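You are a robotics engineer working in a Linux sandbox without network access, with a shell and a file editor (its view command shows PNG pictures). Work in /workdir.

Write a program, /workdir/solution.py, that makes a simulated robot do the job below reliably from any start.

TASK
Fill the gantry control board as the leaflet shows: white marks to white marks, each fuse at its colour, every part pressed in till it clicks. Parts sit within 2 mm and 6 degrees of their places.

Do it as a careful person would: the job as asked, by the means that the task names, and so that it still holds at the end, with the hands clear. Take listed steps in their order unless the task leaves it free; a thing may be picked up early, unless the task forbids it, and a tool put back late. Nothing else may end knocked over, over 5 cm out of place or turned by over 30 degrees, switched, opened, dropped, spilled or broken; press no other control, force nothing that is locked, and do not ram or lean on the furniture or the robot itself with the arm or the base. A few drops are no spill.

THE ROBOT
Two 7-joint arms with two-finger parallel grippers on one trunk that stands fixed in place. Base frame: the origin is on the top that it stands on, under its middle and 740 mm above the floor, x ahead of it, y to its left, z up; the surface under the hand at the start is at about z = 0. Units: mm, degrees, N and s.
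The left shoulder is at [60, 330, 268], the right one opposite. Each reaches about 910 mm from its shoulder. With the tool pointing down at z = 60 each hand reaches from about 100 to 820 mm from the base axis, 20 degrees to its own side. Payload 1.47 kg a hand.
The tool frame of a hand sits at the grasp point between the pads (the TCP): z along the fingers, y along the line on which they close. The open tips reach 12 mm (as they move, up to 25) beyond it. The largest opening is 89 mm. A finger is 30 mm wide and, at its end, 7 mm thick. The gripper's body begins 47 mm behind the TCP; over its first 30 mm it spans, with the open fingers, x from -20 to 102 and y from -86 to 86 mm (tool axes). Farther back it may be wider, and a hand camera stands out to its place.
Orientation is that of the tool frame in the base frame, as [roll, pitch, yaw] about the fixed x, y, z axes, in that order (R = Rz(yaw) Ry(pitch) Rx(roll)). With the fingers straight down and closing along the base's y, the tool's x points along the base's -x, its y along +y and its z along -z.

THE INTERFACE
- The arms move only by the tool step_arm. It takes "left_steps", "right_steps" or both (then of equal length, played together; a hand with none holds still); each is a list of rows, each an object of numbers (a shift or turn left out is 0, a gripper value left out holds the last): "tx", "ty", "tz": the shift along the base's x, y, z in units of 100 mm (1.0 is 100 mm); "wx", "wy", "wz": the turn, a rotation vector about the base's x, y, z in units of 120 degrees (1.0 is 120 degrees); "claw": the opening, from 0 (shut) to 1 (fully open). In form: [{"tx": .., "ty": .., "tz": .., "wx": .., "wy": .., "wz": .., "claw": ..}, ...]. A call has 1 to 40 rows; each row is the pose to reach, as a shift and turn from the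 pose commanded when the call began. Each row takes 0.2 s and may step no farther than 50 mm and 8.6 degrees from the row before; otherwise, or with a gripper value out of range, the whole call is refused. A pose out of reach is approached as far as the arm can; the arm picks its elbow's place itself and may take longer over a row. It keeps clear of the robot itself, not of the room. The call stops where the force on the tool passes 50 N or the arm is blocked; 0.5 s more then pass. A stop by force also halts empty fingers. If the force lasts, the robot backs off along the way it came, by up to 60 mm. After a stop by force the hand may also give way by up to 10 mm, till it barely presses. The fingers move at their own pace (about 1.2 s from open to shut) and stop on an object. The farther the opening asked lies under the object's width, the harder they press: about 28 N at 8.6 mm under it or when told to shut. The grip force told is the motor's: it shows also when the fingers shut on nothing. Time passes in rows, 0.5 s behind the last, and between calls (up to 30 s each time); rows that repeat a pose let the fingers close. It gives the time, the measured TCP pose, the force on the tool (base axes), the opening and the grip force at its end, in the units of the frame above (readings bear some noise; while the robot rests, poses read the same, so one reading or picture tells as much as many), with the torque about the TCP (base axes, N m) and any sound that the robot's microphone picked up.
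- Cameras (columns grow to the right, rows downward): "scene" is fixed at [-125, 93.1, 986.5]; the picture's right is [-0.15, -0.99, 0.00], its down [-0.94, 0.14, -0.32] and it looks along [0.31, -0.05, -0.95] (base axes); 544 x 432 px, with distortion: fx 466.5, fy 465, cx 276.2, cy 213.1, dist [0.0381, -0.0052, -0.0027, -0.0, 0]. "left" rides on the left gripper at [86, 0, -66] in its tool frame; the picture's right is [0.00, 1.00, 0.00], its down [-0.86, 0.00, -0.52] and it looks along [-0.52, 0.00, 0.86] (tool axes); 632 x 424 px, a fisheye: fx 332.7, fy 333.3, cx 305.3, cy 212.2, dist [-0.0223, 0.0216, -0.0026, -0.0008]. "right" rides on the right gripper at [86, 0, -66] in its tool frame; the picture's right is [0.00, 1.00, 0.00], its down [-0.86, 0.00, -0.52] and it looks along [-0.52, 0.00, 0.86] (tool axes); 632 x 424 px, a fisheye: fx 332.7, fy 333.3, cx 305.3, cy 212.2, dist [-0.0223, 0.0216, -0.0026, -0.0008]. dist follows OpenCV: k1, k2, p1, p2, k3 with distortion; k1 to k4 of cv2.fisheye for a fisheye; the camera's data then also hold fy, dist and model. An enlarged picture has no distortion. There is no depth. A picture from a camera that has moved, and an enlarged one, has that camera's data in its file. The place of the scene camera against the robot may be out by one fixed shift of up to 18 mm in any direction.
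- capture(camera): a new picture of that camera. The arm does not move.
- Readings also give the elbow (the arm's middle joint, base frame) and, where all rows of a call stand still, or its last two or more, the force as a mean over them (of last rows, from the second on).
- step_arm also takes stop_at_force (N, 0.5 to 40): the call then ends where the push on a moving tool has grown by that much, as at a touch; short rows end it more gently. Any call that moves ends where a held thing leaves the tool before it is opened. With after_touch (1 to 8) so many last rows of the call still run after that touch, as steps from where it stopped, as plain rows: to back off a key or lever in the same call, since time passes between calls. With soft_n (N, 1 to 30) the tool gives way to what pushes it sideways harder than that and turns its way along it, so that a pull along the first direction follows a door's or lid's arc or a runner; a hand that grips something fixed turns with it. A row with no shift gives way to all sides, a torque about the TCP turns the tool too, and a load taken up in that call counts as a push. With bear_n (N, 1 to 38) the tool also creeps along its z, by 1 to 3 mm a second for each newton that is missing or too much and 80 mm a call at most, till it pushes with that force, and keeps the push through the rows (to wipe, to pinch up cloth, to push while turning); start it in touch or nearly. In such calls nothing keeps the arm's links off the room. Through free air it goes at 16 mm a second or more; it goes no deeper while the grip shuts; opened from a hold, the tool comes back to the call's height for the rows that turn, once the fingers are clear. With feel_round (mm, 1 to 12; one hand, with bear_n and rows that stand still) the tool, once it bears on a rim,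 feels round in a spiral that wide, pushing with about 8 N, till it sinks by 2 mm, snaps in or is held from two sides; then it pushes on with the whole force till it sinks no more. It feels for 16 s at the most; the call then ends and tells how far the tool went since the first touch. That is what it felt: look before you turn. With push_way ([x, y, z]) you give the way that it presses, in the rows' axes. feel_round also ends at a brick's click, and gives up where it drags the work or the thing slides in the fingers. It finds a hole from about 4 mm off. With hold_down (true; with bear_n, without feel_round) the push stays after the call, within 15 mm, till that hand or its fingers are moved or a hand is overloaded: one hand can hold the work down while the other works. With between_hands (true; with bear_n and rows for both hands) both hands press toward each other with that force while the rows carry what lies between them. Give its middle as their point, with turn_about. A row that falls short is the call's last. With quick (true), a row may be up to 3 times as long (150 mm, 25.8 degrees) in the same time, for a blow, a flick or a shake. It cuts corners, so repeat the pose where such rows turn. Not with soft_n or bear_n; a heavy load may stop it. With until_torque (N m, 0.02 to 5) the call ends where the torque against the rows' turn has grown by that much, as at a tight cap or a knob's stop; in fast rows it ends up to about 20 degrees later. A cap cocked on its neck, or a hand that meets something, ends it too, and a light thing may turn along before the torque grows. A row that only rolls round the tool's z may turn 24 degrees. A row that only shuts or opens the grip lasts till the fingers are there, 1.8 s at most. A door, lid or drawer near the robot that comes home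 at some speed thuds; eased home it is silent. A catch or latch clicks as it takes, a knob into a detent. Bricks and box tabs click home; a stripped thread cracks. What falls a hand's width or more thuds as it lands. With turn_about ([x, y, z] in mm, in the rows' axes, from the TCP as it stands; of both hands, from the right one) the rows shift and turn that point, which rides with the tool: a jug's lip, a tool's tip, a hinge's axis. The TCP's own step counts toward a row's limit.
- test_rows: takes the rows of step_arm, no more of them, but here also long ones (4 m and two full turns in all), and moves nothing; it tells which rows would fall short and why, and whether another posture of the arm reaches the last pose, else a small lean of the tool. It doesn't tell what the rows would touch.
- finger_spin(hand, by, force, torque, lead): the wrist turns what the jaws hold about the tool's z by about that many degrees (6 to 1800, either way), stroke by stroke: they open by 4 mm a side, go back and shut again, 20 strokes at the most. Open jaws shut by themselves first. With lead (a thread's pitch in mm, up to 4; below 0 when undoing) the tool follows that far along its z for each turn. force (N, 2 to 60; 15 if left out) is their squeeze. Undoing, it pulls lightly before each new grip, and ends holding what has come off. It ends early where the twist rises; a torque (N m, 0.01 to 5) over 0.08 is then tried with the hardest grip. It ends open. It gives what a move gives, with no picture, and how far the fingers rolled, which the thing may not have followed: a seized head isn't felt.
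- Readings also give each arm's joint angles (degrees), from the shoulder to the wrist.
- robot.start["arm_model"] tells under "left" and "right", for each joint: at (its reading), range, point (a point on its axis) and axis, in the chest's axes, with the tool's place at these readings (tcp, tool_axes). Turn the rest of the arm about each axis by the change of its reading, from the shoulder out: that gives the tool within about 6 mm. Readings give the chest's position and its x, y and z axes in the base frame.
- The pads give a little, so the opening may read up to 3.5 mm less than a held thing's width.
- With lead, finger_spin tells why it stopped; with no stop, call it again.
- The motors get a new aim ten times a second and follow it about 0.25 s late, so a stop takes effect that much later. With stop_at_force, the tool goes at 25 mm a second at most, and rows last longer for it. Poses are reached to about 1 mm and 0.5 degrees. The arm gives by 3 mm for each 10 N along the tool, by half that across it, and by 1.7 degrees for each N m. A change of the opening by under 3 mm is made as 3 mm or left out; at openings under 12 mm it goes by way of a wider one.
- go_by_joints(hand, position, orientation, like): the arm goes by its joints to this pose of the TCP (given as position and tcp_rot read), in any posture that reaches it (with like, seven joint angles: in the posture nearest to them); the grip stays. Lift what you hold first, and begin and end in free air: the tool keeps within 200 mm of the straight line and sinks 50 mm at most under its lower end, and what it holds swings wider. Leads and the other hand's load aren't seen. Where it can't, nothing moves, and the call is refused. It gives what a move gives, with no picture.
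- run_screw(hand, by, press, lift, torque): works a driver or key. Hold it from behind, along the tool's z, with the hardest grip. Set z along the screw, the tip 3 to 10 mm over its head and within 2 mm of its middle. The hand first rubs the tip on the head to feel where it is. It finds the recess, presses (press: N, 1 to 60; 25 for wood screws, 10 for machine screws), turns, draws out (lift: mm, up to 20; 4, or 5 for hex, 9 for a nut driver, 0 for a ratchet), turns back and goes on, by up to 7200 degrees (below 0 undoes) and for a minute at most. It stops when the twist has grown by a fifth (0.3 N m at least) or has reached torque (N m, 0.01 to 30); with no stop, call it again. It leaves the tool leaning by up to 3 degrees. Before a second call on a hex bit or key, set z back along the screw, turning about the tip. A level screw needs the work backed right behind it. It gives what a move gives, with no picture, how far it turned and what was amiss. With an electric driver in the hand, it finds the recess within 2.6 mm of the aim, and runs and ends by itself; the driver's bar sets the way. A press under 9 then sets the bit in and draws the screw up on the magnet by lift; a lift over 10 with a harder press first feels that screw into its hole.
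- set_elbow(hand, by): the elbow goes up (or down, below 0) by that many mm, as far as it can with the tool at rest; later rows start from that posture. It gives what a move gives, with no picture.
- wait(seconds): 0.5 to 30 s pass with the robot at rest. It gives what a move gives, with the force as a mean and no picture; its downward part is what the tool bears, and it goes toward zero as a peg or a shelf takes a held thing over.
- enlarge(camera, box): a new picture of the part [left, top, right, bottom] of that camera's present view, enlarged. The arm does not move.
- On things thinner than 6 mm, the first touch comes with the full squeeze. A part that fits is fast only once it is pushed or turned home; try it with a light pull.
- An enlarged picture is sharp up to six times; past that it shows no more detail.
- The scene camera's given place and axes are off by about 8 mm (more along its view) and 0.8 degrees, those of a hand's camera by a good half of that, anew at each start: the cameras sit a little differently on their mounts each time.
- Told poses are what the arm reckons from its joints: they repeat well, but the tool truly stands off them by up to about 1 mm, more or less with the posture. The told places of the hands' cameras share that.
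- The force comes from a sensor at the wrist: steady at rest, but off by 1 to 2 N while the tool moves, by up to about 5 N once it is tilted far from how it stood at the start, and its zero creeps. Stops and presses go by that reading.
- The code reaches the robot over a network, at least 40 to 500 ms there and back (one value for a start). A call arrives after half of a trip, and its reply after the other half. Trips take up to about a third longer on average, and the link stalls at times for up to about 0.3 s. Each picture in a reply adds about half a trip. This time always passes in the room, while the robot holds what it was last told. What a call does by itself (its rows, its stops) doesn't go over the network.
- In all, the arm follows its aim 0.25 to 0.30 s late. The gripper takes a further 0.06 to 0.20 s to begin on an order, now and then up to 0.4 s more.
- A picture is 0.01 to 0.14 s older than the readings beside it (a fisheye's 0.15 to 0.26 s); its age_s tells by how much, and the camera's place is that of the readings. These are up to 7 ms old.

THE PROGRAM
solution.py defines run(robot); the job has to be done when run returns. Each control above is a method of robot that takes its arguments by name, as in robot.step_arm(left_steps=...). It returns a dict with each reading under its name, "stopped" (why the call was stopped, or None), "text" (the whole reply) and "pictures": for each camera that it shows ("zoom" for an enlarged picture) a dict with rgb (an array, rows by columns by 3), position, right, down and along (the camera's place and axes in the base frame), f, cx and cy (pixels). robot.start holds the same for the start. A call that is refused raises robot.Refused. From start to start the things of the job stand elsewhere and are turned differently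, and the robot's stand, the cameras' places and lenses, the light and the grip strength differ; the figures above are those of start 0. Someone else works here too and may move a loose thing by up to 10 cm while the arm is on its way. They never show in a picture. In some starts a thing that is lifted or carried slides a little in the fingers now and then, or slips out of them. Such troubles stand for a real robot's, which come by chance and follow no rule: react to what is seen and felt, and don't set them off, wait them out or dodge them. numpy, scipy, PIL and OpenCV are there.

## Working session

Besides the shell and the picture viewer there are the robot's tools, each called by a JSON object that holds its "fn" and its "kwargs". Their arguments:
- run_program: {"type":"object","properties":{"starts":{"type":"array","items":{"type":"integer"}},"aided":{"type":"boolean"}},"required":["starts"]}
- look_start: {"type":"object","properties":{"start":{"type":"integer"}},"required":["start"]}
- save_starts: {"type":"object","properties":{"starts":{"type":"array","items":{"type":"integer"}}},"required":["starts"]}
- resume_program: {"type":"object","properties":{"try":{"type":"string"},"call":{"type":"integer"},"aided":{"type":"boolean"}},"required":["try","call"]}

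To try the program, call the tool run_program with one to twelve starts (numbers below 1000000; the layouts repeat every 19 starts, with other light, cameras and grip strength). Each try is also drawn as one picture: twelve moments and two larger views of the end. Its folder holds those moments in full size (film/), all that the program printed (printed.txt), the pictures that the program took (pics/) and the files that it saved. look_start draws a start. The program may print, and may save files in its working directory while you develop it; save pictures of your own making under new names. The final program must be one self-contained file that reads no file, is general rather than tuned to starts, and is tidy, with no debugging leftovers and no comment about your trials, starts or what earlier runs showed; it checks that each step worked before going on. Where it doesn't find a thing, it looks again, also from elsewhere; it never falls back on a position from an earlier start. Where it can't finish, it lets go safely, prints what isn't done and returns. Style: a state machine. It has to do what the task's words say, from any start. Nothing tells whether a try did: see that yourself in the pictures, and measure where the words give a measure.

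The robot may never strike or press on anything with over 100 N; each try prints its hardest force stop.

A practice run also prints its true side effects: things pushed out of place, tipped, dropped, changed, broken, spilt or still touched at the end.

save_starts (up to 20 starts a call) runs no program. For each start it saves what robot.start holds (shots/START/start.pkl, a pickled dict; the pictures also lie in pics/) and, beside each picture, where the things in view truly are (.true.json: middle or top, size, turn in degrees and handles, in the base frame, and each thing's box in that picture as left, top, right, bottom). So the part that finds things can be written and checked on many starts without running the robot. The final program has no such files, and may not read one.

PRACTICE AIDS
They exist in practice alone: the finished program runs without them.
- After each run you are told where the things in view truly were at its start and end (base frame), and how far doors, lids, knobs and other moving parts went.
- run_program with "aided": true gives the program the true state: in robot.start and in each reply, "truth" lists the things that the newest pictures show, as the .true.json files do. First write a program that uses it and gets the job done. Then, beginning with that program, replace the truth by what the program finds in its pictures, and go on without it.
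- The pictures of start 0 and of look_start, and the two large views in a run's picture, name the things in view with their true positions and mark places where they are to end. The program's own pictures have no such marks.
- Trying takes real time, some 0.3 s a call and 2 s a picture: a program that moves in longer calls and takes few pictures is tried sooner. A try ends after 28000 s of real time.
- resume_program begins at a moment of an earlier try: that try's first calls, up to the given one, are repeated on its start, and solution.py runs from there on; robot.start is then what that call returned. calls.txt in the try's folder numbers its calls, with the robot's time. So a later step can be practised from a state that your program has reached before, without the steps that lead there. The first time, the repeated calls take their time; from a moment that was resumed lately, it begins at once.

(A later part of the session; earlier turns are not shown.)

View /workdir/viz/a.png

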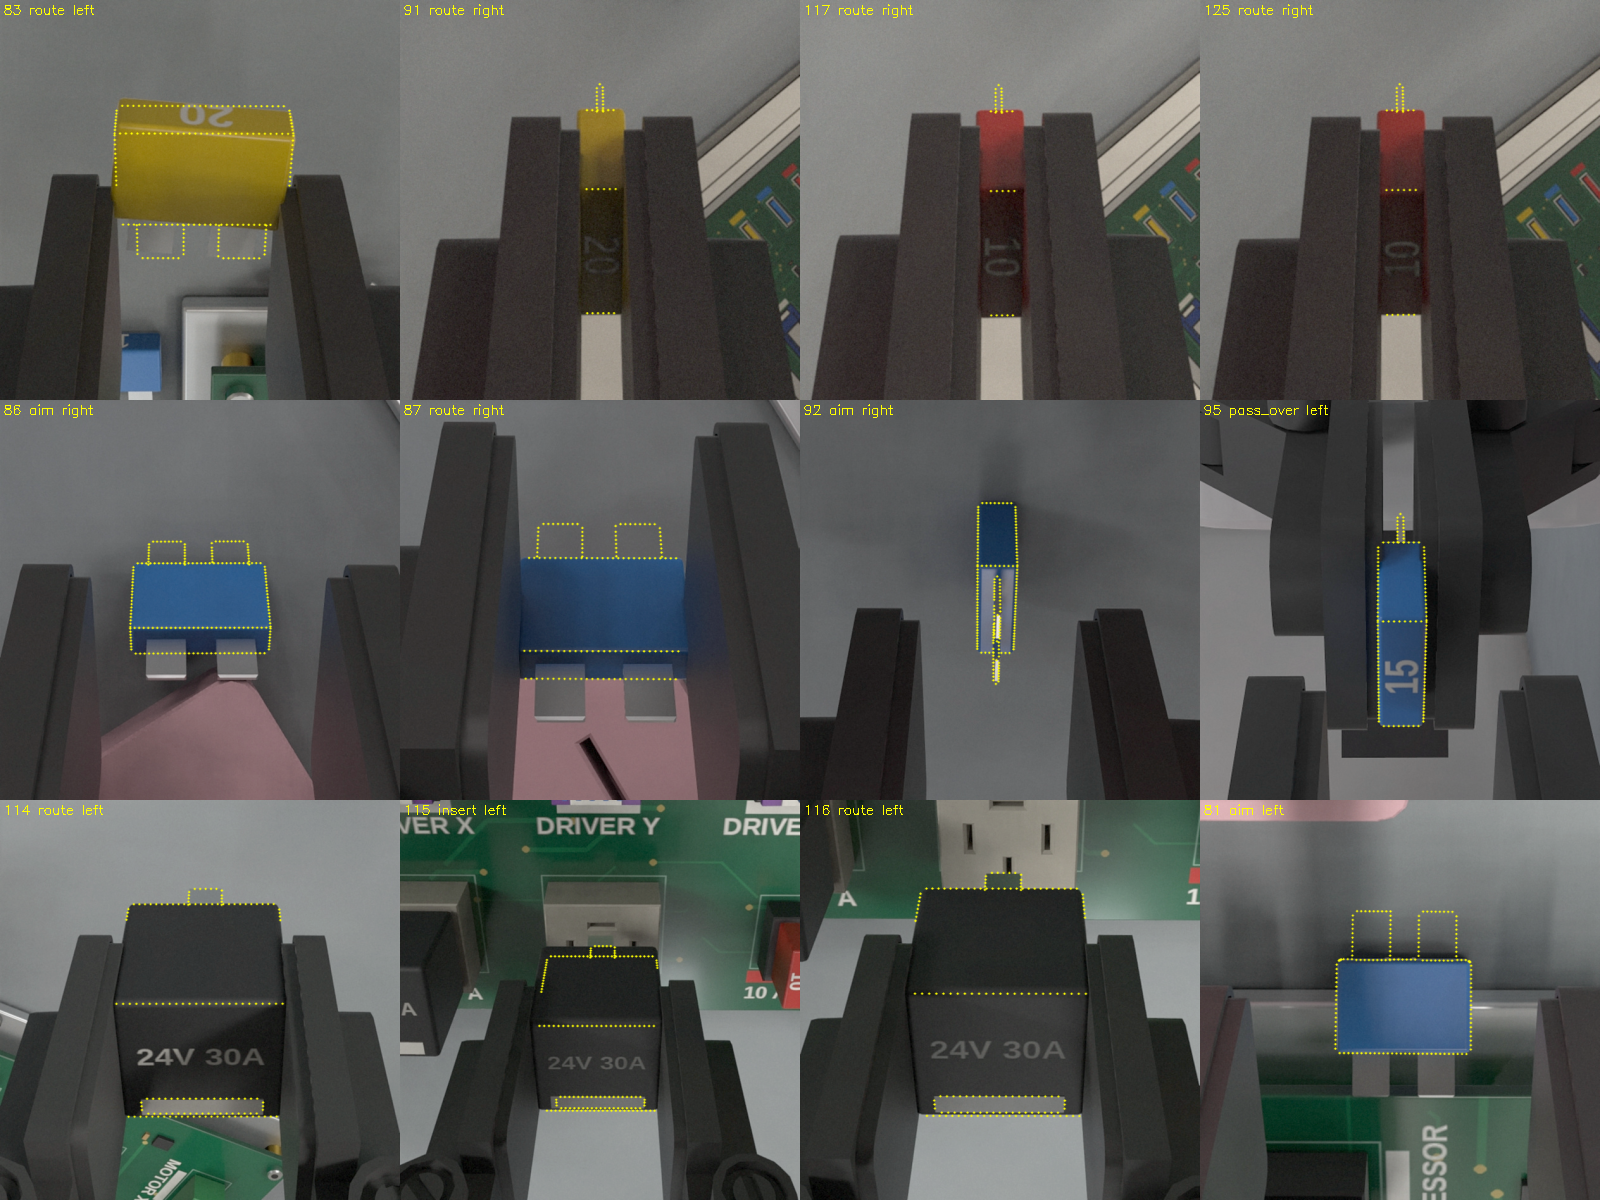

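```bash
cd /workdir; wc -l src/*.py; cat src/l_job.py
```

```text
   107 src/a_geometry.py
   176 src/b_shape.py
   185 src/c_kit.py
   154 src/d_vision.py
   123 src/e_body.py
   151 src/f_rig.py
   264 src/g_bench.py
   398 src/h_finding.py
   142 src/i_scout.py
   251 src/j_grasp.py
   240 src/k_hands.py
   216 src/l_job.py
  2407 total


# --------------------------------------------------------------- the job

@dataclass
class Effort:
    """What has been spent on the present step."""
    states: int = 0
    mishaps: int = 0
    misses: int = 0
    tours: int = 0
    presses: int = 0


class Job:
    """The state machine: each state is a method that gives the next state."""

    MOST = Effort(states=90, misses=4, tours=3, presses=2)
    # How high a seated part may seem to stand, without and with a click.
    HOME = (2.0, 3.0)

    def __init__(self, robot):
        self.rig, self.bench = Rig(robot), Bench()
        self.mover = Mover(self.rig, self.bench)
        self.scout, self.planner = Scout(self.mover), Planner(self.mover)
        self.hands = Hands(self.mover, self.scout, self.planner)
        self.socket = self.part = self.move = self.taking = self.last_seen = None
        self.agenda, self.done = SOCKETS * 2, []
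        self.spent, self.clicked = Effort(), False

    def run(self):
        state = self.begin
        while state:
            self.spent.states += 1
            if self.spent.states == self.MOST.states:
                state = self.give_up
            elif self.spent.states == self.MOST.states + 10:
                state = self.finish
            try:
                state = state()
            except (Trouble, ArithmeticError, LookupError, ValueError, cv2.error) as trouble:
                print(f'{self.socket.name if self.socket else "Survey"}: {trouble}.')
                state = self.recover

    def begin(self):
        for hand in HANDS:
            works(self.rig.glide, hand, moved(self.rig.tool(hand), max(0, 320 - self.rig.tool(hand)[2, 3]) * Z))
        return self.survey

    def survey(self):
        if self.spent.tours == self.MOST.tours:
            return self.give_up
        self.spent.tours, self.spent.misses = self.spent.tours + 1, 0
        self.scout.survey()
        return self.locate if self.socket else self.choose

    def choose(self):
        """Turn to the leaflet's next step. Steps that failed come up once more at the end."""
        self.agenda = [socket for socket in self.agenda if socket not in self.done]
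        self.socket = self.agenda.pop(0) if self.agenda else None
        self.part = self.move = None
        self.spent, self.clicked = Effort(), False
        self.planner.barred.clear()
        if not self.socket:
            return self.finish
        return self.verify if self.socket in self.bench.seated else self.locate

    def locate(self):
        """Choose a loose part for the socket, and measure it closely unless it plainly stands upright."""
        kind, self.move = self.socket.kind, None
        parts = ([part for part in self.bench.loose if part.kind is kind]
                 or [part for part in self.bench.doubtful if part.kind is kind])
        if not parts or self.spent.misses == self.MOST.misses:
            return self.survey
        self.part = max(parts, key=lambda part: part.worth)
        self.part = self.scout.confirmed(self.part, self.spent.mishaps > 0)
        self.spent.misses = 0 if self.part else self.spent.misses + 1
        return self.approach if self.part else self.locate

    def search(self):
        self.spent.mishaps += 1
        self.scout.search_near(self.last_seen)
        return self.locate

    def approach(self):
        self.move = self.planner.picking(self.part, self.socket if self.part.kind is self.socket.kind else None)
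        if not self.move:
            return self.make_room
        if works(self.hands.hover, self.move):
            return self.aim
        self.planner.bar(self.move, 25.0)
        return self.approach

    def make_room(self):
        """The fingers cannot get round the part, so its nearest neighbour is moved first."""
        self.planner.barred.clear()
        distances = {other: norm(other.middle - self.part.middle) for other in self.bench.loose if other is not self.part}
        if min(distances.values(), default=np.inf) > 80:
            raise Trouble(f'the fingers have no room round the {self.part.kind.name}')
        self.part = self.scout.confirmed(min(distances, key=distances.get), True)
        return self.approach if self.part else self.locate

    def aim(self):
        """Measure the part once more from the fingers' place over it."""
        part = self.part
        seen = self.hands.sight_loose(self.move.hand, part)
        if not seen:
            self.planner.bar(self.move)
            part.worth, self.last_seen = 0.1, part.middle
            return self.search
        distance, angle = gap(part.pose, seen.pose)
        part.pose = seen.pose
        return self.pick if distance < 2.5 and angle < 12 else self.approach

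    def pick(self):
        self.hands.pick(self.part, self.move)
        return self.route

    def route(self):
        """See how the part sits in the fingers, and choose its way from there."""
        hands, obstacles, self.move = self.hands, self.bench.obstacles(), None
        hands.measure_held(0.6)
        if hands.kind is not self.socket.kind:
            return self.lay_down
        self.move = self.planner.seating(hands.hand, hands.grasp, self.socket, obstacles)
        if self.move:
            return self.insert
        for taken in self.planner.takings(hands.hand, hands.grasp, self.socket, obstacles)[:2]:
            self.move, self.taking = self.planner.meeting(hands.hand, hands.grasp, taken) or (None, None)
            if self.move:
                return self.pass_over
        return self.lay_down

    def pass_over(self):
        self.hands.pass_over(self.move, self.taking)
        return self.route

    def lay_down(self):
        hands = self.hands
        self.move = self.planner.setting_down(hands.hand, hands.kind, hands.grasp)
        if not self.move:
            raise Trouble('there is no free spot on the table')
        self.part = hands.lay_down(self.move)
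        return self.locate if self.spent.states < self.MOST.states else self.give_up

    def insert(self):
        self.clicked = self.hands.insert(self.socket, self.move)
        return self.release

    def release(self):
        """Leave the part in its socket."""
        self.bench.seated[self.socket] = Part(self.socket.kind, self.bench.board @ self.socket.seat)
        self.part = self.move = None
        self.spent.presses = 0
        self.hands.let_go(7)
        return self.verify

    def verify(self):
        """A part is home when it has clicked, or been pressed once more, and shows at
        the height of its seat. One that will not go home is taken for a loose one."""
        height = self.hands.height_in(self.socket)
        if height is not None and height < self.HOME[self.clicked] and (self.clicked or self.spent.presses):
            self.done.append(self.socket)
            return self.choose
        if height is not None and self.spent.presses < self.MOST.presses:
            return self.press
        self.last_seen, self.clicked = self.bench.seated.pop(self.socket).middle, False
        return self.search

    def press(self):
        self.spent.presses += 1
        self.move = self.planner.pressing(self.socket)
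        if self.move:
            self.clicked = self.hands.press_home(self.move)
        return self.verify

    def recover(self):
        """Go on from what the hands now hold."""
        hands, move, self.move = self.hands, self.move, None
        if not self.socket:
            return self.begin
        if hands.grasp and self.rig.grip(hands.hand, 0) < 1.0:
            self.last_seen = hands.held().middle
            if norm(hands.held().pose[:3, 3] - apply(self.bench.board, self.socket.seat[:3, 3])) < 20:
                return self.release
            hands.let_go(20)
            return self.search
        self.spent.mishaps += 1
        if move:
            self.planner.bar(move)
        if hands.grasp:
            return self.route if self.spent.mishaps % 3 and hands.grips(hands.hand, hands.grasp.hold) else self.lay_down
        if self.part:
            self.part.worth = 0.0
        return self.verify if self.socket in self.bench.seated else self.locate

    def give_up(self):
        self.spent.states = max(self.spent.states, self.MOST.states)
        if self.hands.grasp:
            return self.lay_down
        return self.choose if self.socket else self.finish

    def finish(self):
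        """Leave the hands empty and clear of the work, and tell what is not done."""
        steps = [self.hands.lower_and_let_go] if self.hands.grasp else []
        for step in steps + [partial(self.mover.park, hand) for hand in HANDS]:
            try:
                step()
            except Trouble as trouble:
                print(f'Finish: {trouble}.')
        missing = [socket.name for socket in SOCKETS if socket not in self.done]
        print('Not done: ' + ', '.join(missing) if missing else 'All parts are seated.')


def run(robot):
    Job(robot).run()
```

```bash
cd /workdir; cat src/k_hands.py
```

```text
# ---------------------------------------------------------- handling parts

class Hands:
    """Takes, passes, lays down and seats one part at a time."""

    # For each try at a socket: how far toward the camera it begins, as the part's place is least sure
    # that way; the push; and how widely the part feels round for its hole.
    TRIES = ((0, 28, 3), (1.2, 28, 3), (-1.2, 34, 3), (0, 34, 5))

    def __init__(self, mover, scout, planner):
        self.mover, self.scout, self.planner = mover, scout, planner
        self.rig, self.bench = mover.rig, mover.bench
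        self.hand = self.kind = self.grasp = None

    def note_hold(self, hand, kind=None, grasp=None):
        self.hand, self.kind, self.grasp = hand, kind, grasp
        for each in HANDS:
            self.mover.held[each] = Part(kind, inverse(grasp.tool)) if grasp and each == hand else None

    def held(self):
        """The held part as it now stands in the base frame."""
        return Part(self.kind, self.rig.tool(self.hand) @ inverse(self.grasp.tool))

    def grips(self, hand, hold):
        return max(hold.width - 4.0, 1.0) < self.rig.opening(hand) < hold.width + 1.5

    def check_hold(self):
        if not self.grips(self.hand, self.grasp.hold):
            raise Trouble(f'the {self.kind.name} has slipped in the {self.hand} hand')

    def short_of(self, move, way):
        """The hand, the pose and the joint angles of a move that is shifted some way."""
        pose = moved(move.pose, way)
        joints = self.rig.arms[move.hand].solve(pose, move.joints)
        if joints is None:
            raise Trouble(f'the {move.hand} arm has no posture for that pose')
        return move.hand, pose, joints

    def adjust(self, hand, pose):
        """Make a short, exact move."""
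        self.mover.swing(hand, pose, self.rig.joints(hand))

    def rise(self, hand, height):
        """Lift a hand, straight up if it can and else backward."""
        for up in (height, height / 2):
            for pose in (moved(self.rig.aim[hand], up * Z), self.rig.aim[hand] @ shift(z=-up)):
                if self.rig.reaches(hand, pose):
                    return self.rig.glide(hand, pose, 10.0)
        raise Trouble(f'the {hand} hand cannot rise')

    def close_in(self, hand, pose, beyond=0.0):
        """Slide the open fingers round a part. A touch near the end of the way is the floor under it."""
        if not self.rig.reaches(hand, pose):
            raise Trouble(f'the {hand} hand would meet the robot')
        if self.rig.feel(hand, pose @ shift(z=beyond)):
            short = apply(inverse(self.rig.tool(hand)), pose[:3, 3])[2]
            self.adjust(hand, self.rig.tool(hand) @ shift(z=-0.7 if short < 2.5 else -STANDOFF + short))
            if short >= 2.5:
                raise Trouble(f'the {hand} fingers met something {short:.0f} mm early')

    def shut_on(self, hand, part, grasp):
        """Grip a part, and give the grasp as it came about."""
        self.rig.grip(hand, 0)
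        if not self.grips(hand, grasp.hold):
            width = self.rig.opening(hand)
            self.rig.grip(hand, grasp.opening)
            raise Trouble(f'the {hand} fingers shut to {width:.0f} mm and not on the {part.kind.name}')
        astray = apply(inverse(part.pose @ grasp.tool), self.rig.tool(hand)[:3, 3])
        return replace(grasp, tool=grasp.tool @ shift(astray[0], 0, astray[2]))

    def hover(self, move):
        """Bring the open fingers over a loose part."""
        self.rig.grip(move.hand, move.grasp.opening)
        self.mover.go(*self.short_of(move, -STANDOFF * move.pose[:3, 2]))

    def sight_loose(self, hand, part):
        """The part as it shows under the hovering fingers, or None where it is gone."""
        view = self.scout.look(hand, part.middle, part.kind.shape.span + 14)
        turns = [turn(Z, quarter + a) for quarter in (0, 90, 180, 270) for a in range(-12, 13, 4)]
        seen = followed(view, self.bench.grounded(part), resting(part), turns, 7)
        return seen if (seen.worth > 0.25 and seen.support > 0.52) or (seen.worth > 0.12 and seen.support > 0.7) else None

    def pick(self, part, move):
        hand, pose = move.hand, part.pose @ move.grasp.tool
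        self.adjust(hand, pose @ shift(z=-STANDOFF))
        tips = box_gaps(posed(pose, move.grasp.boxes()), TABLE).min() - self.bench.floor(part.middle)
        self.close_in(hand, pose, 2.0 if -2 < tips < 1.5 else 0.0)
        self.note_hold(hand, part.kind, self.shut_on(hand, part, move.grasp))
        self.bench.loose.remove(part)
        self.rise(hand, 65)
        self.check_hold()

    def measure_held(self, play, view=None, least_support=0.52):
        """Measure how the part sits in the fingers."""
        self.grasp = self.grasp.squared(self.kind)
        part, tool = self.held(), self.rig.tool(self.hand)
        view = view or self.scout.look(self.hand, part.middle, part.kind.shape.span + 8)
        self.check_hold()
        seen = in_fingers(view, part, tool, play)
        if seen.support < least_support:
            raise Trouble(f'the {part.kind.name} does not show in the {self.hand} hand as it should')
        self.note_hold(self.hand, self.kind, replace(self.grasp, tool=inverse(seen.pose) @ tool))

    def pass_over(self, giving, taking):
        """Pass the held part to the other hand."""
        giver, taker, grasp = giving.hand, taking.hand, taking.grasp
        self.mover.go(giver, giving.pose, giving.joints)
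        self.check_hold()
        self.rig.grip(taker, grasp.opening)
        _, far, joints = self.short_of(taking, -(STANDOFF + 35) * taking.pose[:3, 2])
        self.mover.travel(taker, far, joints)
        try:
            taken = self.take_over(taking)
        except Trouble:
            self.rig.glide(taker, far, 10.0)
            raise
        self.rig.grip(giver, self.grasp.hold.width + 9)
        self.note_hold(taker, self.kind, taken)
        self.rig.glide(giver, self.rig.aim[giver] @ shift(z=-STANDOFF - 35), 10.0)
        self.check_hold()

    def take_over(self, taking):
        """Shut the free hand on the part that the other holds out to it."""
        taker, grasp, expected = taking.hand, taking.grasp, taking.pose @ inverse(taking.grasp.tool)
        self.adjust(taker, taking.pose @ shift(z=-STANDOFF))
        part = self.held()
        view = self.scout.look(taker, part.middle, part.kind.shape.span + 10)
        view.blockers.append((finger_shape(self.rig.opening(self.hand)), self.rig.tool(self.hand)))
        part = followed(view, part, loose_in_roll(part, spring(1.0, 2.0)), [np.eye(4)], 5)
        if part.support < 0.4 or norm(part.middle - apply(expected, self.kind.shape.middle)) > 3.0:
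            raise Trouble(f'the {self.kind.name} has slid in the {self.hand} hand')
        if part.kind.round:
            roll = heading(apply(inverse(placed(part.pose, (0, 0, 0))), expected[:3, 0]))
            grasp = replace(grasp, tool=turn(Z, roll) @ grasp.tool)
        self.adjust(taker, part.pose @ grasp.tool @ shift(z=-STANDOFF))
        self.close_in(taker, part.pose @ grasp.tool)
        return self.shut_on(taker, part, grasp)

    def lay_down(self, move):
        """Lay the held part on the table, and give it as it then lies."""
        hand = self.hand
        self.mover.go(*self.short_of(move, 35 * Z))
        self.rig.feel(hand, moved(move.pose, -3 * Z))
        if self.rig.tool(hand)[2, 3] > move.pose[2, 3] + 6:
            self.rise(hand, 30)
            raise Trouble('the spot on the table is not free')
        self.bench.loose.append(self.held())
        self.let_go(10)
        return self.bench.loose[-1]

    def let_go(self, wider):
        """Open the fingers this much wider than the part, and lift them off it."""
        hand = self.hand
        self.rig.grip(hand, self.grasp.hold.width + wider)
        self.note_hold(hand)
        self.rise(hand, 35)

    def lower_and_let_go(self):
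        """Set the held part down on whatever is under it."""
        tool = self.rig.tool(self.hand)
        self.rig.step(self.hand, self.rig.rows(self.hand, moved(tool, -tool[2, 3] * Z), 4.0), stop_at_force=4.0)
        self.let_go(10)

    def sight_board(self, view, part):
        """The board's pose as a close view shows it behind a part, or None."""
        view.blockers.append((part.kind.shape, part.pose))
        fit = fit_edges([view], BOARD, self.bench.board, spring((1.5, 1.5, 0.4), (0.1, 0.1, 0.2)), (2, 1, 0.5))
        view.blockers.pop()
        return fit.pose if fit.support > 0.3 else None

    def sight_socket(self, socket, move, play=0.3, least_support=0.5):
        """The tool's pose that seats the held part, from one picture of it and the socket."""
        view = self.scout.look(self.hand, (self.held().middle + apply(self.bench.board, socket.seat[:3, 3])) / 2, 46)
        self.measure_held(play, view, least_support)
        board = self.sight_board(view, self.held())
        if board is None:
            raise Trouble('the board does not show well')
        goal = min((board @ socket.seat @ turn(Z, a) @ self.grasp.tool for a in self.kind.turns),
                   key=lambda goal: gap(goal, move.pose)[1])
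        if (np.array(gap(goal, move.pose)) > (6, 10)).any():
            self.rise(self.hand, 20)
            raise Trouble(f'the {self.kind.name} has shifted in the {self.hand} hand')
        return goal

    def insert(self, socket, move):
        """Put the held part into a socket and press it. Tells whether it clicked."""
        hand, pins, play = self.hand, -self.kind.shape.low[2], 0.3
        self.mover.go(*self.short_of(move, (pins + 10) * Z))
        goal = self.sight_socket(socket, move)
        for toward, force, search in self.TRIES:
            self.adjust(hand, moved(goal, (pins + 4) * Z))
            goal, play = self.sight_socket(socket, move, play), 1.5
            self.adjust(hand, moved(goal, (pins + 2.5) * Z + toward * unit(goal[:3, 0] * (1, 1, 0))))
            if self.rig.bear(hand, force, 3, feel_round=search):
                return True
            if (self.rig.tool(hand) - goal)[2, 3] < pins / 2:
                goal = self.sight_socket(socket, replace(move, pose=goal), play, 0.2)
                if (self.rig.tool(hand) - goal)[2, 3] < pins / 2:
                    return False
            self.adjust(hand, moved(self.rig.tool(hand), 8 * Z))
        self.rise(hand, 20)
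        raise Trouble(f'the {self.kind.name} does not enter {socket.name}')

    def height_seen(self, socket):
        """How far the part in a socket stands above its seat, as the hand's camera sees it; or None."""
        part = self.bench.seated[socket]
        view = self.scout.look(self.hand, part.middle, 46, socket)
        board = self.sight_board(view, part)
        if board is None:
            return None
        seat, stiffness = board @ socket.seat, spring((0.15, 0.15, 2), (1.5, 1.5, 0.5))
        seen = max((judged([view], part.kind, fit_edges([view], part.kind.shape, seat @ shift(z=z), stiffness, (1.6, 0.9, 0.5)))
                    for z in np.arange(0, 1 - part.kind.shape.low[2], 2.0)), key=lambda found: found.worth)
        return apply(inverse(seat), seen.middle)[2] - part.kind.shape.middle[2] if seen.worth > 0.25 else None

    def height_in(self, socket):
        """The same, from where the hand stands or else from two other sides; None with no part there."""
        middle = self.bench.seated[socket].middle
        height = self.height_seen(socket) if norm(self.rig.tool(self.hand)[:3, 3] - middle) < 120 else None
        for bearings in ((180, 135, 225), (90, 270, 0)):
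            if height is None:
                self.hand = self.scout.nearer_hand(middle)
                if works(self.mover.face, self.hand, middle, 215, (30, 40), bearings):
                    height = self.height_seen(socket)
        return height

    def press_home(self, move):
        """Press a part down with the shut fingertips; the move is theirs with the part seated.
        Tells whether it clicked."""
        hand = move.hand
        self.rig.grip(hand, 0)
        self.mover.go(*self.short_of(move, 25 * Z))
        self.rig.feel(hand, move.pose)
        clicked = self.rig.bear(hand, 30, 14, soft_n=4)
        self.rise(hand, 35)
        self.rig.grip(hand, 40)
        self.hand = hand
        return clicked
```

```bash
cd /workdir; cat src/a_geometry.py src/b_shape.py src/c_kit.py
```

```text
"""Fill the gantry control board as its leaflet shows.

Parts are found by colour and measured by fitting their shapes to the edges in
the hand cameras' pictures. A part that lies on its side is passed from hand to
hand, so that every part goes into its socket from straight above. Lengths are
in mm, angles in degrees unless a name says otherwise, poses are 4 x 4 matrices.
"""
import itertools
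import warnings
from dataclasses import dataclass, field, replace
from functools import lru_cache, partial

import cv2
import numpy as np
from scipy.optimize import least_squares
from scipy.sparse.csgraph import dijkstra
from scipy.spatial.transform import Rotation

X, Y, Z = np.eye(3)


# ---------------------------------------------------------------- geometry

def unit(v):
    v = np.asarray(v, float)
    return v / np.maximum(np.linalg.norm(v, axis=-1, keepdims=True), 1e-12)


def norm(v):
    return float(np.linalg.norm(v))


def frame(rotation=None, position=(0, 0, 0)):
    pose = np.eye(4)
    if rotation is not None:
        pose[:3, :3] = rotation
    pose[:3, 3] = position
    return pose


def shift(x=0.0, y=0.0, z=0.0):
    return frame(None, (x, y, z))


def turn(axis, degrees):
    return frame(cv2.Rodrigues(unit(axis) * np.radians(degrees))[0])


def axes(x, z, position=(0, 0, 0)):
    """The pose with this z axis and its x axis as near to x as can be."""
    z = unit(z)
    y = unit(np.cross(z, x))
    return frame(np.column_stack([np.cross(y, z), y, z]), position)


def inverse(pose):
    return frame(pose[:3, :3].T, -pose[:3, :3].T @ pose[:3, 3])


def apply(pose, points):
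    return np.asarray(points, float) @ pose[:3, :3].T + pose[:3, 3]


def squared_up(matrix):
    left, _, right = np.linalg.svd(matrix)
    return left @ right


def twist(step):
    """A pose from three shifts and a rotation vector in degrees."""
    return frame(cv2.Rodrigues(np.radians(step[3:6]))[0], step[:3])


def untwist(pose):
    return np.r_[pose[:3, 3], Rotation.from_matrix(pose[:3, :3]).as_rotvec(degrees=True)]


def gap(a, b):
    """How far two poses are apart, in mm and in degrees."""
    step = untwist(inverse(a) @ b)
    return norm(step[:3]), norm(step[3:])


def moved(pose, by):
    """The pose shifted along the base's axes."""
    return frame(None, by) @ pose


def placed(pose, position):
    return frame(pose[:3, :3], position)


def heading(v):
    return float(np.degrees(np.arctan2(v[1], v[0])))


def level(degrees):
    return np.array([np.cos(np.radians(degrees)), np.sin(np.radians(degrees)), 0.0])


def lean(v):
    """The angle between a direction and straight up."""
    return float(np.degrees(np.arccos(np.clip(unit(v)[2], -1, 1))))


def wrap(degrees):
    return (degrees + 180.0) % 360.0 - 180.0


# ------------------------------------------------------------------ shapes

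SHARP, SMOOTH, PAINT, BRIGHT, DARK = range(5)

# Colours as they show beside a table top of even grey.
PALETTE = {'table': (120, 120, 120), 'white': (215, 210, 195), 'metal': (180, 176, 168), 'pins': (120, 112, 90),
           'black': (50, 50, 48), 'navy': (45, 58, 125), 'shadow': (14, 24, 56), 'purple': (88, 45, 115),
           'green': (55, 135, 70), 'laminate': (35, 95, 55), 'brown': (105, 64, 38), 'pink': (210, 135, 150),
           'yellow': (205, 170, 45), 'blue': (50, 100, 185), 'red': (190, 45, 42), 'print': (95, 94, 90)}


def about(width, middle=0.0):
    return middle - width / 2, middle + width / 2


def block(x, y, z):
    """A box as one row: its middle, its half sizes and its nine axis figures."""
    spans = np.array([x, y, z], float)
    return np.r_[spans.mean(1), np.ptp(spans, axis=1) / 2, np.eye(3).ravel()]


def posed(pose, boxes):
    boxes = np.atleast_2d(boxes)
    return np.c_[apply(pose, boxes[:, :3]), boxes[:, 3:6], (pose[:3, :3] @ boxes[:, 6:].reshape(-1, 3, 3)).reshape(-1, 9)]


def box_gaps(first, second):
    """The distance, at least, between each pair of boxes; below 0 where they overlap."""
    a, b = first[:, 6:].reshape(-1, 1, 3, 3), second[:, 6:].reshape(1, -1, 3, 3)
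    half_a, half_b = first[:, None, 3:6], second[None, :, 3:6]
    rotation = a.transpose(0, 1, 3, 2) @ b
    size = np.abs(rotation)
    offset = ((second[None, :, :3] - first[:, None, :3])[..., None, :] @ a)[..., 0, :]
    along_a = np.abs(offset) - half_a - (size * half_b[..., None, :]).sum(-1)
    along_b = np.abs((offset[..., None] * rotation).sum(-2)) - half_b - (size * half_a[..., None]).sum(-2)
    p, q = [1, 2, 0], [2, 0, 1]
    across = (np.abs(offset[..., q, None] * rotation[..., p, :] - offset[..., p, None] * rotation[..., q, :])
              - half_a[..., p, None] * size[..., q, :] - half_a[..., q, None] * size[..., p, :]
              - half_b[..., None, p] * size[..., q] - half_b[..., None, q] * size[..., p])
    length = np.sqrt(np.maximum(1 - rotation ** 2, 1e-9))
    across = np.where(length > 0.05, across / length, -np.inf).max((-1, -2))
    apart = [np.where(g.max(-1) > 0, np.linalg.norm(np.maximum(g, 0), axis=-1), g.max(-1)) for g in (along_a, along_b)]
    return np.maximum(np.maximum(*apart), across)


def point_gaps(points, boxes):
    """The distance of each point from each box."""
    local = ((points[:, None] - boxes[None, :, :3])[..., None, :] @ boxes[:, 6:].reshape(-1, 3, 3))[..., 0, :]
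    return np.linalg.norm(np.maximum(np.abs(local) - boxes[:, 3:6], 0), axis=-1)


class Shape:
    """Convex solids with flat marks on them, and sample points along their edges."""

    def __init__(self):
        self.lines, self.faces, self.solids, self.corners, self.bumps = [], [], [], [], []

    def prism(self, colour, outline, bottom, top, radius=0.0, smooth=False, foot=True):
        """An upright solid on a counter-clockwise outline. Its edges are rounded by radius; a smooth
        solid has a sharp foot, and upright edges that show only in its silhouette."""
        outline = np.asarray(outline, float)
        low = np.c_[outline, np.full(len(outline), bottom)]
        high = np.c_[outline, np.full(len(outline), top)]
        walls = unit(np.cross(np.roll(low, -1, 0) - low, Z))
        faces, lower_radius = [(high, Z, colour), (low, -Z, colour)], 0.0 if smooth else radius
        for i, wall in enumerate(walls):
            j = (i + 1) % len(walls)
            self.lines.append((high[i], high[j], wall, Z, radius, SHARP))
            self.lines.append((low[i], high[i] - smooth * radius * Z, wall, walls[i - 1], lower_radius,
                               SMOOTH if smooth else SHARP))
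            if foot:
                self.lines.append((low[i], low[j], wall, -Z, lower_radius, SHARP))
            faces.append((np.array([low[i], low[j], high[j], high[i]]), wall, colour))
        self.faces.append(faces)
        limits = np.r_[(walls * low).sum(1), top - smooth * radius, -bottom]
        self.solids.append((np.vstack([walls, Z, -Z]), limits - 0.45 * lower_radius))
        self.corners.append(np.vstack([low, high]))
        return self

    def box(self, colour, x, y, z, **options):
        return self.prism(colour, [(x[0], y[0]), (x[1], y[0]), (x[1], y[1]), (x[0], y[1])], *z, **options)

    def bump(self, x, y, z):
        """A box that is in the fingers' way but has no clear edges."""
        self.bumps.append(block(x, y, z))
        return self

    def cylinder(self, colour, size, z, at=(0, 0), sides=24, **options):
        outline = [size / 2 * level(a)[:2] + at for a in np.arange(sides) * 360 / sides]
        return self.prism(colour, outline, *z, smooth=True, **options)

    def patch(self, colour, corners, normal, outlined=(0, 1, 2, 3)):
        """A flat mark on a face of the solid that was added last."""
        corners = np.asarray(corners, float)
        kind = {'white': BRIGHT, 'black': DARK, 'shadow': DARK}.get(colour, PAINT)
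        for i in outlined:
            a, b = corners[i], corners[(i + 1) % len(corners)]
            out = unit(np.cross(b - a, normal))
            self.lines.append((a, b, normal, out * np.sign(out @ (a - corners.mean(0))), 0.0, kind))
        self.faces[-1].append((corners, normal, colour))
        return self

    def mark(self, colour, x, y, z, facing=1, **options):
        """A rectangular mark; one of x, y and z is a number, the others are spans."""
        spans = [x, y, z]
        flat = next(i for i in range(3) if np.isscalar(spans[i]))
        a, b = (i for i in range(3) if i != flat)
        corners = np.full((4, 3), float(spans[flat]))
        corners[:, a] = np.array(spans[a])[[0, 1, 1, 0]]
        corners[:, b] = np.array(spans[b])[[0, 0, 1, 1]]
        return self.patch(colour, corners, facing * np.eye(3)[flat], **options)

    def finish(self, spacing=1.0):
        """Lay out the sample points and the tables that the other methods use."""
        a, b, first, second, radius, kind = (np.array(column) for column in zip(*self.lines))
        count = np.maximum(1, (np.linalg.norm(b - a, axis=1) / spacing - 0.7).astype(int))
        self.line = np.repeat(np.arange(len(a)), count)
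        self.share = np.concatenate([(np.arange(n) + 1.0) / (n + 1) for n in count])
        self.points = a[self.line] + (b - a)[self.line] * self.share[:, None]
        self.tangent = unit(b - a)[self.line]
        self.first, self.second = first[self.line], second[self.line]
        self.radius, self.kind = radius[self.line], kind[self.line]
        self.normals = np.vstack([normals for normals, _ in self.solids])
        self.offsets = np.concatenate([offsets for _, offsets in self.solids])
        self.starts = np.cumsum([0] + [len(offsets) for _, offsets in self.solids[:-1]])
        self.boxes = np.array([block(*zip(c.min(0), c.max(0))) for c in self.corners] + self.bumps)
        self.hull = np.vstack(self.corners)
        self.low, self.high = self.hull.min(0), self.hull.max(0)
        self.middle, self.span = (self.low + self.high) / 2, norm(self.high - self.low) / 2
        faces = [(solid, *face) for solid, faces in enumerate(self.faces) for face in faces]
        self.face_solid = np.array([face[0] for face in faces])
        self.face_corners = np.vstack([face[1] for face in faces])
        self.face_starts = np.cumsum([0] + [len(face[1]) for face in faces])
        self.face_normals = np.array([face[2] for face in faces])
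        self.face_colours = np.array([PALETTE[face[3]] for face in faces], float)
        return self

    def hides(self, points, eye):
        """Which of these points the solids hide from an eye (all in the shape's frame)."""
        rays = eye - points
        distance = np.linalg.norm(rays, axis=1, keepdims=True)
        depth = (self.offsets - 0.05 - points @ self.normals.T).astype(np.float32)
        slope = (rays / distance @ self.normals.T).astype(np.float32)
        slope[np.abs(slope) < 1e-6] = 1e-6
        reach = depth / slope
        enter = np.maximum.reduceat(np.where(slope < 0, reach, 0), self.starts, axis=1)
        leave = np.minimum.reduceat(np.where(slope > 0, reach, np.inf), self.starts, axis=1)
        return (np.maximum(enter, 0) + 0.1 < np.minimum(leave, distance)).any(1)

    def edges_from(self, eye):
        """The edge samples that show from an eye: their numbers, places and weights."""
        rays = unit(eye - self.points)
        first, second = (self.first * rays).sum(1), (self.second * rays).sum(1)
        outline = (first > 0) != (second > 0)
        crease = (first > 0.1) & (second > 0.1) & (self.kind == SHARP)
        index = np.flatnonzero(np.where(self.kind >= PAINT, first > 0.2, outline | crease))
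        corner = (self.first + self.second)[index]
        side = unit(np.cross(self.tangent[index], rays[index]))
        side *= np.sign((side * corner).sum(1))[:, None]
        side[crease[index]] = unit(corner[crease[index]])
        points = self.points[index] + self.radius[index, None] * (side - corner)
        weight = np.where(crease[index], np.where(self.radius[index] > 0, 0.15, 0.5), 1.0)
        free = ~self.hides(points, eye)
        return index[free], points[free], weight[free]

    def paint(self, canvas, pixels, eye, values):
        """Draw the faces that turn toward an eye (in the shape's frame), given their corners' pixels."""
        pixels = np.round(16 * np.clip(pixels, -3000, 3000)).astype(np.int32)
        front = ((eye - self.face_corners[self.face_starts[:-1]]) * self.face_normals).sum(1) > 0
        away = np.abs(eye[2] - self.boxes[:, 2]) + 0.01 * np.linalg.norm(eye - self.boxes[:, :3], axis=1)
        order = np.argsort(-away[self.face_solid], kind='stable')
        for i in order[front[order]]:
            cv2.fillConvexPoly(canvas, pixels[self.face_starts[i]:self.face_starts[i + 1]], values[i], cv2.LINE_8, 4)
        return canvas


# ----------------------------------------------------------------- the kit
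# A part's frame has its origin where it bears on its socket and, once it is
# seated, the board's axes. The board's frame lies on the table under its middle.

@dataclass(frozen=True)
class Hold:
    """Two opposite faces to grip: the axis across them, how far apart they are,
    their middle and their half sizes. A spare hold only serves to move the part."""
    axis: int
    width: float
    middle: tuple
    half: tuple
    spare: bool = False

    @property
    def points(self):
        grid = np.array(list(itertools.product(np.linspace(-0.92, 0.92, 12), repeat=2)))
        return self.middle + np.insert(grid, self.axis, 0, axis=1) * self.half

    @property
    def area(self):
        return 4 * np.delete(self.half, self.axis).prod()


@dataclass(eq=False)
class Kind:
    name: str
    shape: Shape
    colours: tuple
    holds: list
    rests: list
    grip_depth: float
    turns: tuple = (0,)
    round: bool = False


def processor_kind():
    shape = Shape().box('navy', about(50), about(22.1), (2.5, 4)).mark('white', (-24.35, -20.85), about(11.8), 4)
    for y in (-7.65, 7.65):
        shape.mark('pins', about(39), about(1, y), 4, outlined=()).bump(about(39), about(1, y), (4, 5.3))
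    shape.box('metal', about(26, -1), about(12), (4, 12.9), radius=0.5)
    shape.box('metal', (18.4, 24.7), about(7.7), (4, 7.6), radius=0.8)
    for y in (-7.65, 7.65):
        shape.box('pins', about(39), about(0.7, y), (-6, 0))
    holds = [Hold(1, 12, (-1, 0, 8.5), (13, 0, 4.4)), Hold(0, 26, (-1, 0, 10.5), (0, 6, 2.4), True),
             Hold(1, 22.1, (0, 0, 2), (25, 0, 2), True), Hold(0, 50, (0, 0, 2), (0, 11, 2), True),
             Hold(2, 18.9, (-1, 0, 3.45), (13, 6, 0), True)]
    return Kind('processor', shape.finish(), ('navy',), holds, [Z], 6.8)


def driver_kind():
    shape = Shape().box('purple', about(23), about(20.2), (2.45, 4)).mark('white', (-10.7, -7.4), about(11.7), 4)
    for y in (-7.6, 7.6):
        shape.mark('pins', about(18.9), about(1, y), 4, outlined=()).bump(about(18.9), about(1, y), (4, 5.3))
    shape.box('blue', about(13.8, 1.5), about(12.25), (4, 6.5)).mark('shadow', about(13.8, 1.5), about(12), 6.5, outlined=())
    for y in (np.arange(5) - 2) * 2.77:
        shape.box('blue', about(13.8, 1.5), about(1.17, y), (6.5, 16.8), foot=False)
        for side in (-1, 1):
            if side * y < 5:
                shape.mark('shadow', about(13.8, 1.5), y + 0.585 * side, (6.5, 16.8), side, outlined=())
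    for y in (-7.6, 7.6):
        shape.box('pins', about(18.9), about(0.7, y), (-6, 0))
    holds = [Hold(1, 12.25, (1.5, 0, 10.4), (6.9, 0, 6.4)), Hold(0, 13.8, (1.5, 0, 10.4), (0, 6.1, 6.4)),
             Hold(1, 20.2, (0, 0, 2), (11.5, 0, 2), True), Hold(0, 23, (0, 0, 2), (0, 10, 2), True),
             Hold(2, 22.8, (1.5, 0, 5.4), (6.9, 6.1, 0), True)]
    return Kind('driver', shape.finish(0.8), ('purple', 'blue'), holds, [Z], 10.0)


def terminal_kind():
    shape = Shape().box('green', about(13), about(22), (0, 15.9), radius=0.7)
    shape.mark('white', (-5.87, -3.73), about(19.2), 15.9).mark('white', -6.5, about(19.2), (10.6, 15), -1)
    for y in (np.arange(4) - 1.5) * 5.08:
        shape.mark('black', (3.04, 5.6), about(3.75, y), 15.9).mark('black', 6.5, about(3.75, y), (4, 11.05))
        shape.patch('white', [1.72 * level(a) + (-1.5, y, 15.9) for a in range(0, 360, 45)], Z, outlined=range(8))
    shape.prism('green', [(-3.3, -9), (1, -9), (3.5, -6.5), (3.5, 6.5), (1, 9), (-3.3, 9)], -8, 0)
    holds = [Hold(1, 22, (0, 0, 8), (6.5, 0, 8)), Hold(0, 13, (0, 0, 8), (0, 11, 8)),
             Hold(2, 23.9, (0, 0, 3.95), (3.4, 9, 0), True)]
    return Kind('terminal block', shape.finish(0.8), ('green',), holds, [Z, X, -X], 11.0)


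STRIPE = (-126, -54)


def capacitor_kind():
    shape = Shape().cylinder('brown', 18, (0, 32), sides=36, radius=1.8)
    stripe = [9.12 * level(a) for a in np.linspace(*STRIPE, 7)]
    for i, (a, b) in enumerate(zip(stripe, stripe[1:])):
        shape.patch('white', [a + 0.3 * Z, b + 0.3 * Z, b + 30.4 * Z, a + 30.4 * Z], unit(a + b),
                    outlined={0: (3,), 5: (1,)}.get(i, ()))
    shape.patch('metal', [7.25 * level(a) + 32 * Z for a in range(0, 360, 12)], Z, outlined=range(30))
    shape.cylinder('metal', 3.0, (-7, 0), (0, 4), sides=8).cylinder('metal', 1.8, (-7, 0), (0, -4), sides=8)
    holds = [Hold(1, 18, (0, 0, 15.5), (3, 0, 15.5)), Hold(2, 39, (0, 0, 12.5), (4, 4, 0), True)]
    rests = [level(a) for a in range(0, 360, 45)]
    return Kind('capacitor', shape.finish(0.8), ('brown',), holds, rests, 17.0, round=True)


def fuse_kind(colour):
    shape = Shape().box(colour, about(19), about(5.4), (0, 12.9), radius=0.5)
    for x in (-4.75, 4.75):
        shape.box('metal', about(5.4, x), about(0.7), (-6.95, 0))
    holds = [Hold(0, 19, (0, 0, 6.5), (0, 2.7, 6.4)), Hold(1, 5.4, (0, 0, 6.5), (9.5, 0, 6.4)),
             Hold(2, 19.85, (0, 0, 3), (7.5, 2.7, 0), True)]
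    return Kind(colour + ' fuse', shape.finish(0.6), (colour,), holds, [Y, X, -Z], 8.0, turns=(0, 180))


def relay_kind():
    shape = Shape().box('black', about(27), about(27), (0, 25), radius=1.2).mark('white', (-11.9, -8.1), about(20.2), 25)
    shape.mark('print', (0, 4), about(20), 25, outlined=())
    for y in (-8.45, 8.45):
        shape.box('pins', about(6.3), about(0.8, y), (-10, 0))
    shape.box('pins', about(0.8, 8.45), about(6.3), (-10, 0)).box('pins', about(6.3, -8.5), about(0.8), (-10, 0))
    holds = [Hold(1, 27, (0, 0, 12.5), (13.5, 0, 12.5)), Hold(0, 27, (0, 0, 12.5), (0, 13.5, 12.5)),
             Hold(2, 35, (0, 0, 7.5), (9, 9, 0), True)]
    return Kind('relay', shape.finish(), ('black',), holds, [Z], 15.0)


PROCESSOR, DRIVER, TERMINAL, CAPACITOR, RELAY = (
    make() for make in (processor_kind, driver_kind, terminal_kind, capacitor_kind, relay_kind))
YELLOW_FUSE, BLUE_FUSE, RED_FUSE = (fuse_kind(colour) for colour in ('yellow', 'blue', 'red'))
KINDS = [PROCESSOR, DRIVER, TERMINAL, CAPACITOR, YELLOW_FUSE, BLUE_FUSE, RED_FUSE, RELAY]
BOARD_TOP = 12.0


@dataclass(eq=False)
class Socket:
    name: str
    kind: Kind
    place: tuple
    size: tuple
    colour: str
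    mark: tuple

    @property
    def seat(self):
        return shift(*self.place, BOARD_TOP + self.size[2])


# In the order of the leaflet's steps. A mark is its colour, offset and size.
SOCKETS = [
    Socket('PROCESSOR', PROCESSOR, (22, -98), (46, 21, 8), 'black', ('white', (-27.6, 0), (3.55, 21.2))),
    *(Socket('DRIVER ' + name, DRIVER, (6, y), (25, 21, 8), 'black', ('white', (-17, 0), (3.55, 21.2)))
      for name, y in zip('XYZ', (85, 37, -11))),
    *(Socket('MOTOR ' + name, TERMINAL, (56, y), (13, 24, 10), 'green', ('white', (-11, 0), (3.55, 21.2)))
      for name, y in zip('XYZ', (85, 37, -11))),
    Socket('2200 uF', CAPACITOR, (32, -54), (20.8, 20.8, 9), 'white', ('white', (0, -15), (14.4, 3.2))),
    *(Socket(name, kind, (-50, y), (22, 9, 8.6), 'black', (kind.colours[0], (-16.2, 0), (4.5, 14.2)))
      for name, kind, y in (('20 A', YELLOW_FUSE, -74), ('15 A', BLUE_FUSE, -44), ('10 A', RED_FUSE, -14))),
    *(Socket('RELAY ' + name, RELAY, (-48, y), (30, 30, 12), 'white', ('white', (-19.6, 0), (3.55, 21.2)))
      for name, y in zip('AB', (88, 36))),
]


def board_shape(spacing):
    shape = Shape().box('laminate', about(160), about(240), (BOARD_TOP - 1.6, BOARD_TOP + 0.25), foot=False)
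    for socket in SOCKETS:
        colour, offset, size = socket.mark
        shape.mark(colour, *(about(s, p + o) for s, p, o in zip(size, socket.place, offset)), BOARD_TOP + 0.25)
    for socket in SOCKETS:
        (x, y), height = socket.place, (BOARD_TOP, BOARD_TOP + socket.size[2])
        if socket.kind.round:
            shape.cylinder(socket.colour, socket.size[0], height, (x, y), foot=False)
        else:
            shape.box(socket.colour, about(socket.size[0], x), about(socket.size[1], y), height, foot=False)
    return shape.finish(spacing)


BOARD, COARSE_BOARD = board_shape(1.2), board_shape(3.0)
BOARD_BOXES = np.vstack([BOARD.boxes[1:], block(about(160), about(240), (0, BOARD_TOP)),
                         block(about(166), about(251), (0, 4.5)),
                         *(block(about(7, x), about(7, y), (0, 8)) for x in (-44, 44) for y in (-122.5, 122.5)),
                         *(block(about(6, x), about(6, y), (0, BOARD_TOP + 3)) for x in (-75, 75) for y in (-115, 115))])
# What the arms keep out of, measured from the board: the wall, and the work of others at both sides.
SURROUNDINGS = np.array([block((405, 600), about(3000), (0, 1500)),
                         block((150, 405), (390, 1500), (0, 270)), block((150, 405), (-1500, -480), (0, 270)),
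                         block((-400, 150), (600, 1500), (0, 160)), block((-400, 150), (-1500, -600), (0, 160))])
HOLDER = Shape().box('pink', about(96), about(132), (0, 16), radius=0.6).finish(3.0)

# The leaflet's frame lies under the middle of its lower edge; the card leans back along x.
CARD_LEAN, CARD_SIZE = 30.0, (306.0, 420.0)
CARD_IN_LEAFLET = turn(Y, CARD_LEAN - 90)
CARD = Shape().box('white', (0, CARD_SIZE[0]), about(CARD_SIZE[1]), (-2, 0)).finish(6.0)
LEAFLET_BOXES = np.vstack([posed(CARD_IN_LEAFLET, block((0, CARD_SIZE[0]), about(CARD_SIZE[1] + 4), (-90, 3))),
                           block((60, 195), about(CARD_SIZE[1] + 4), (0, 80))])
```

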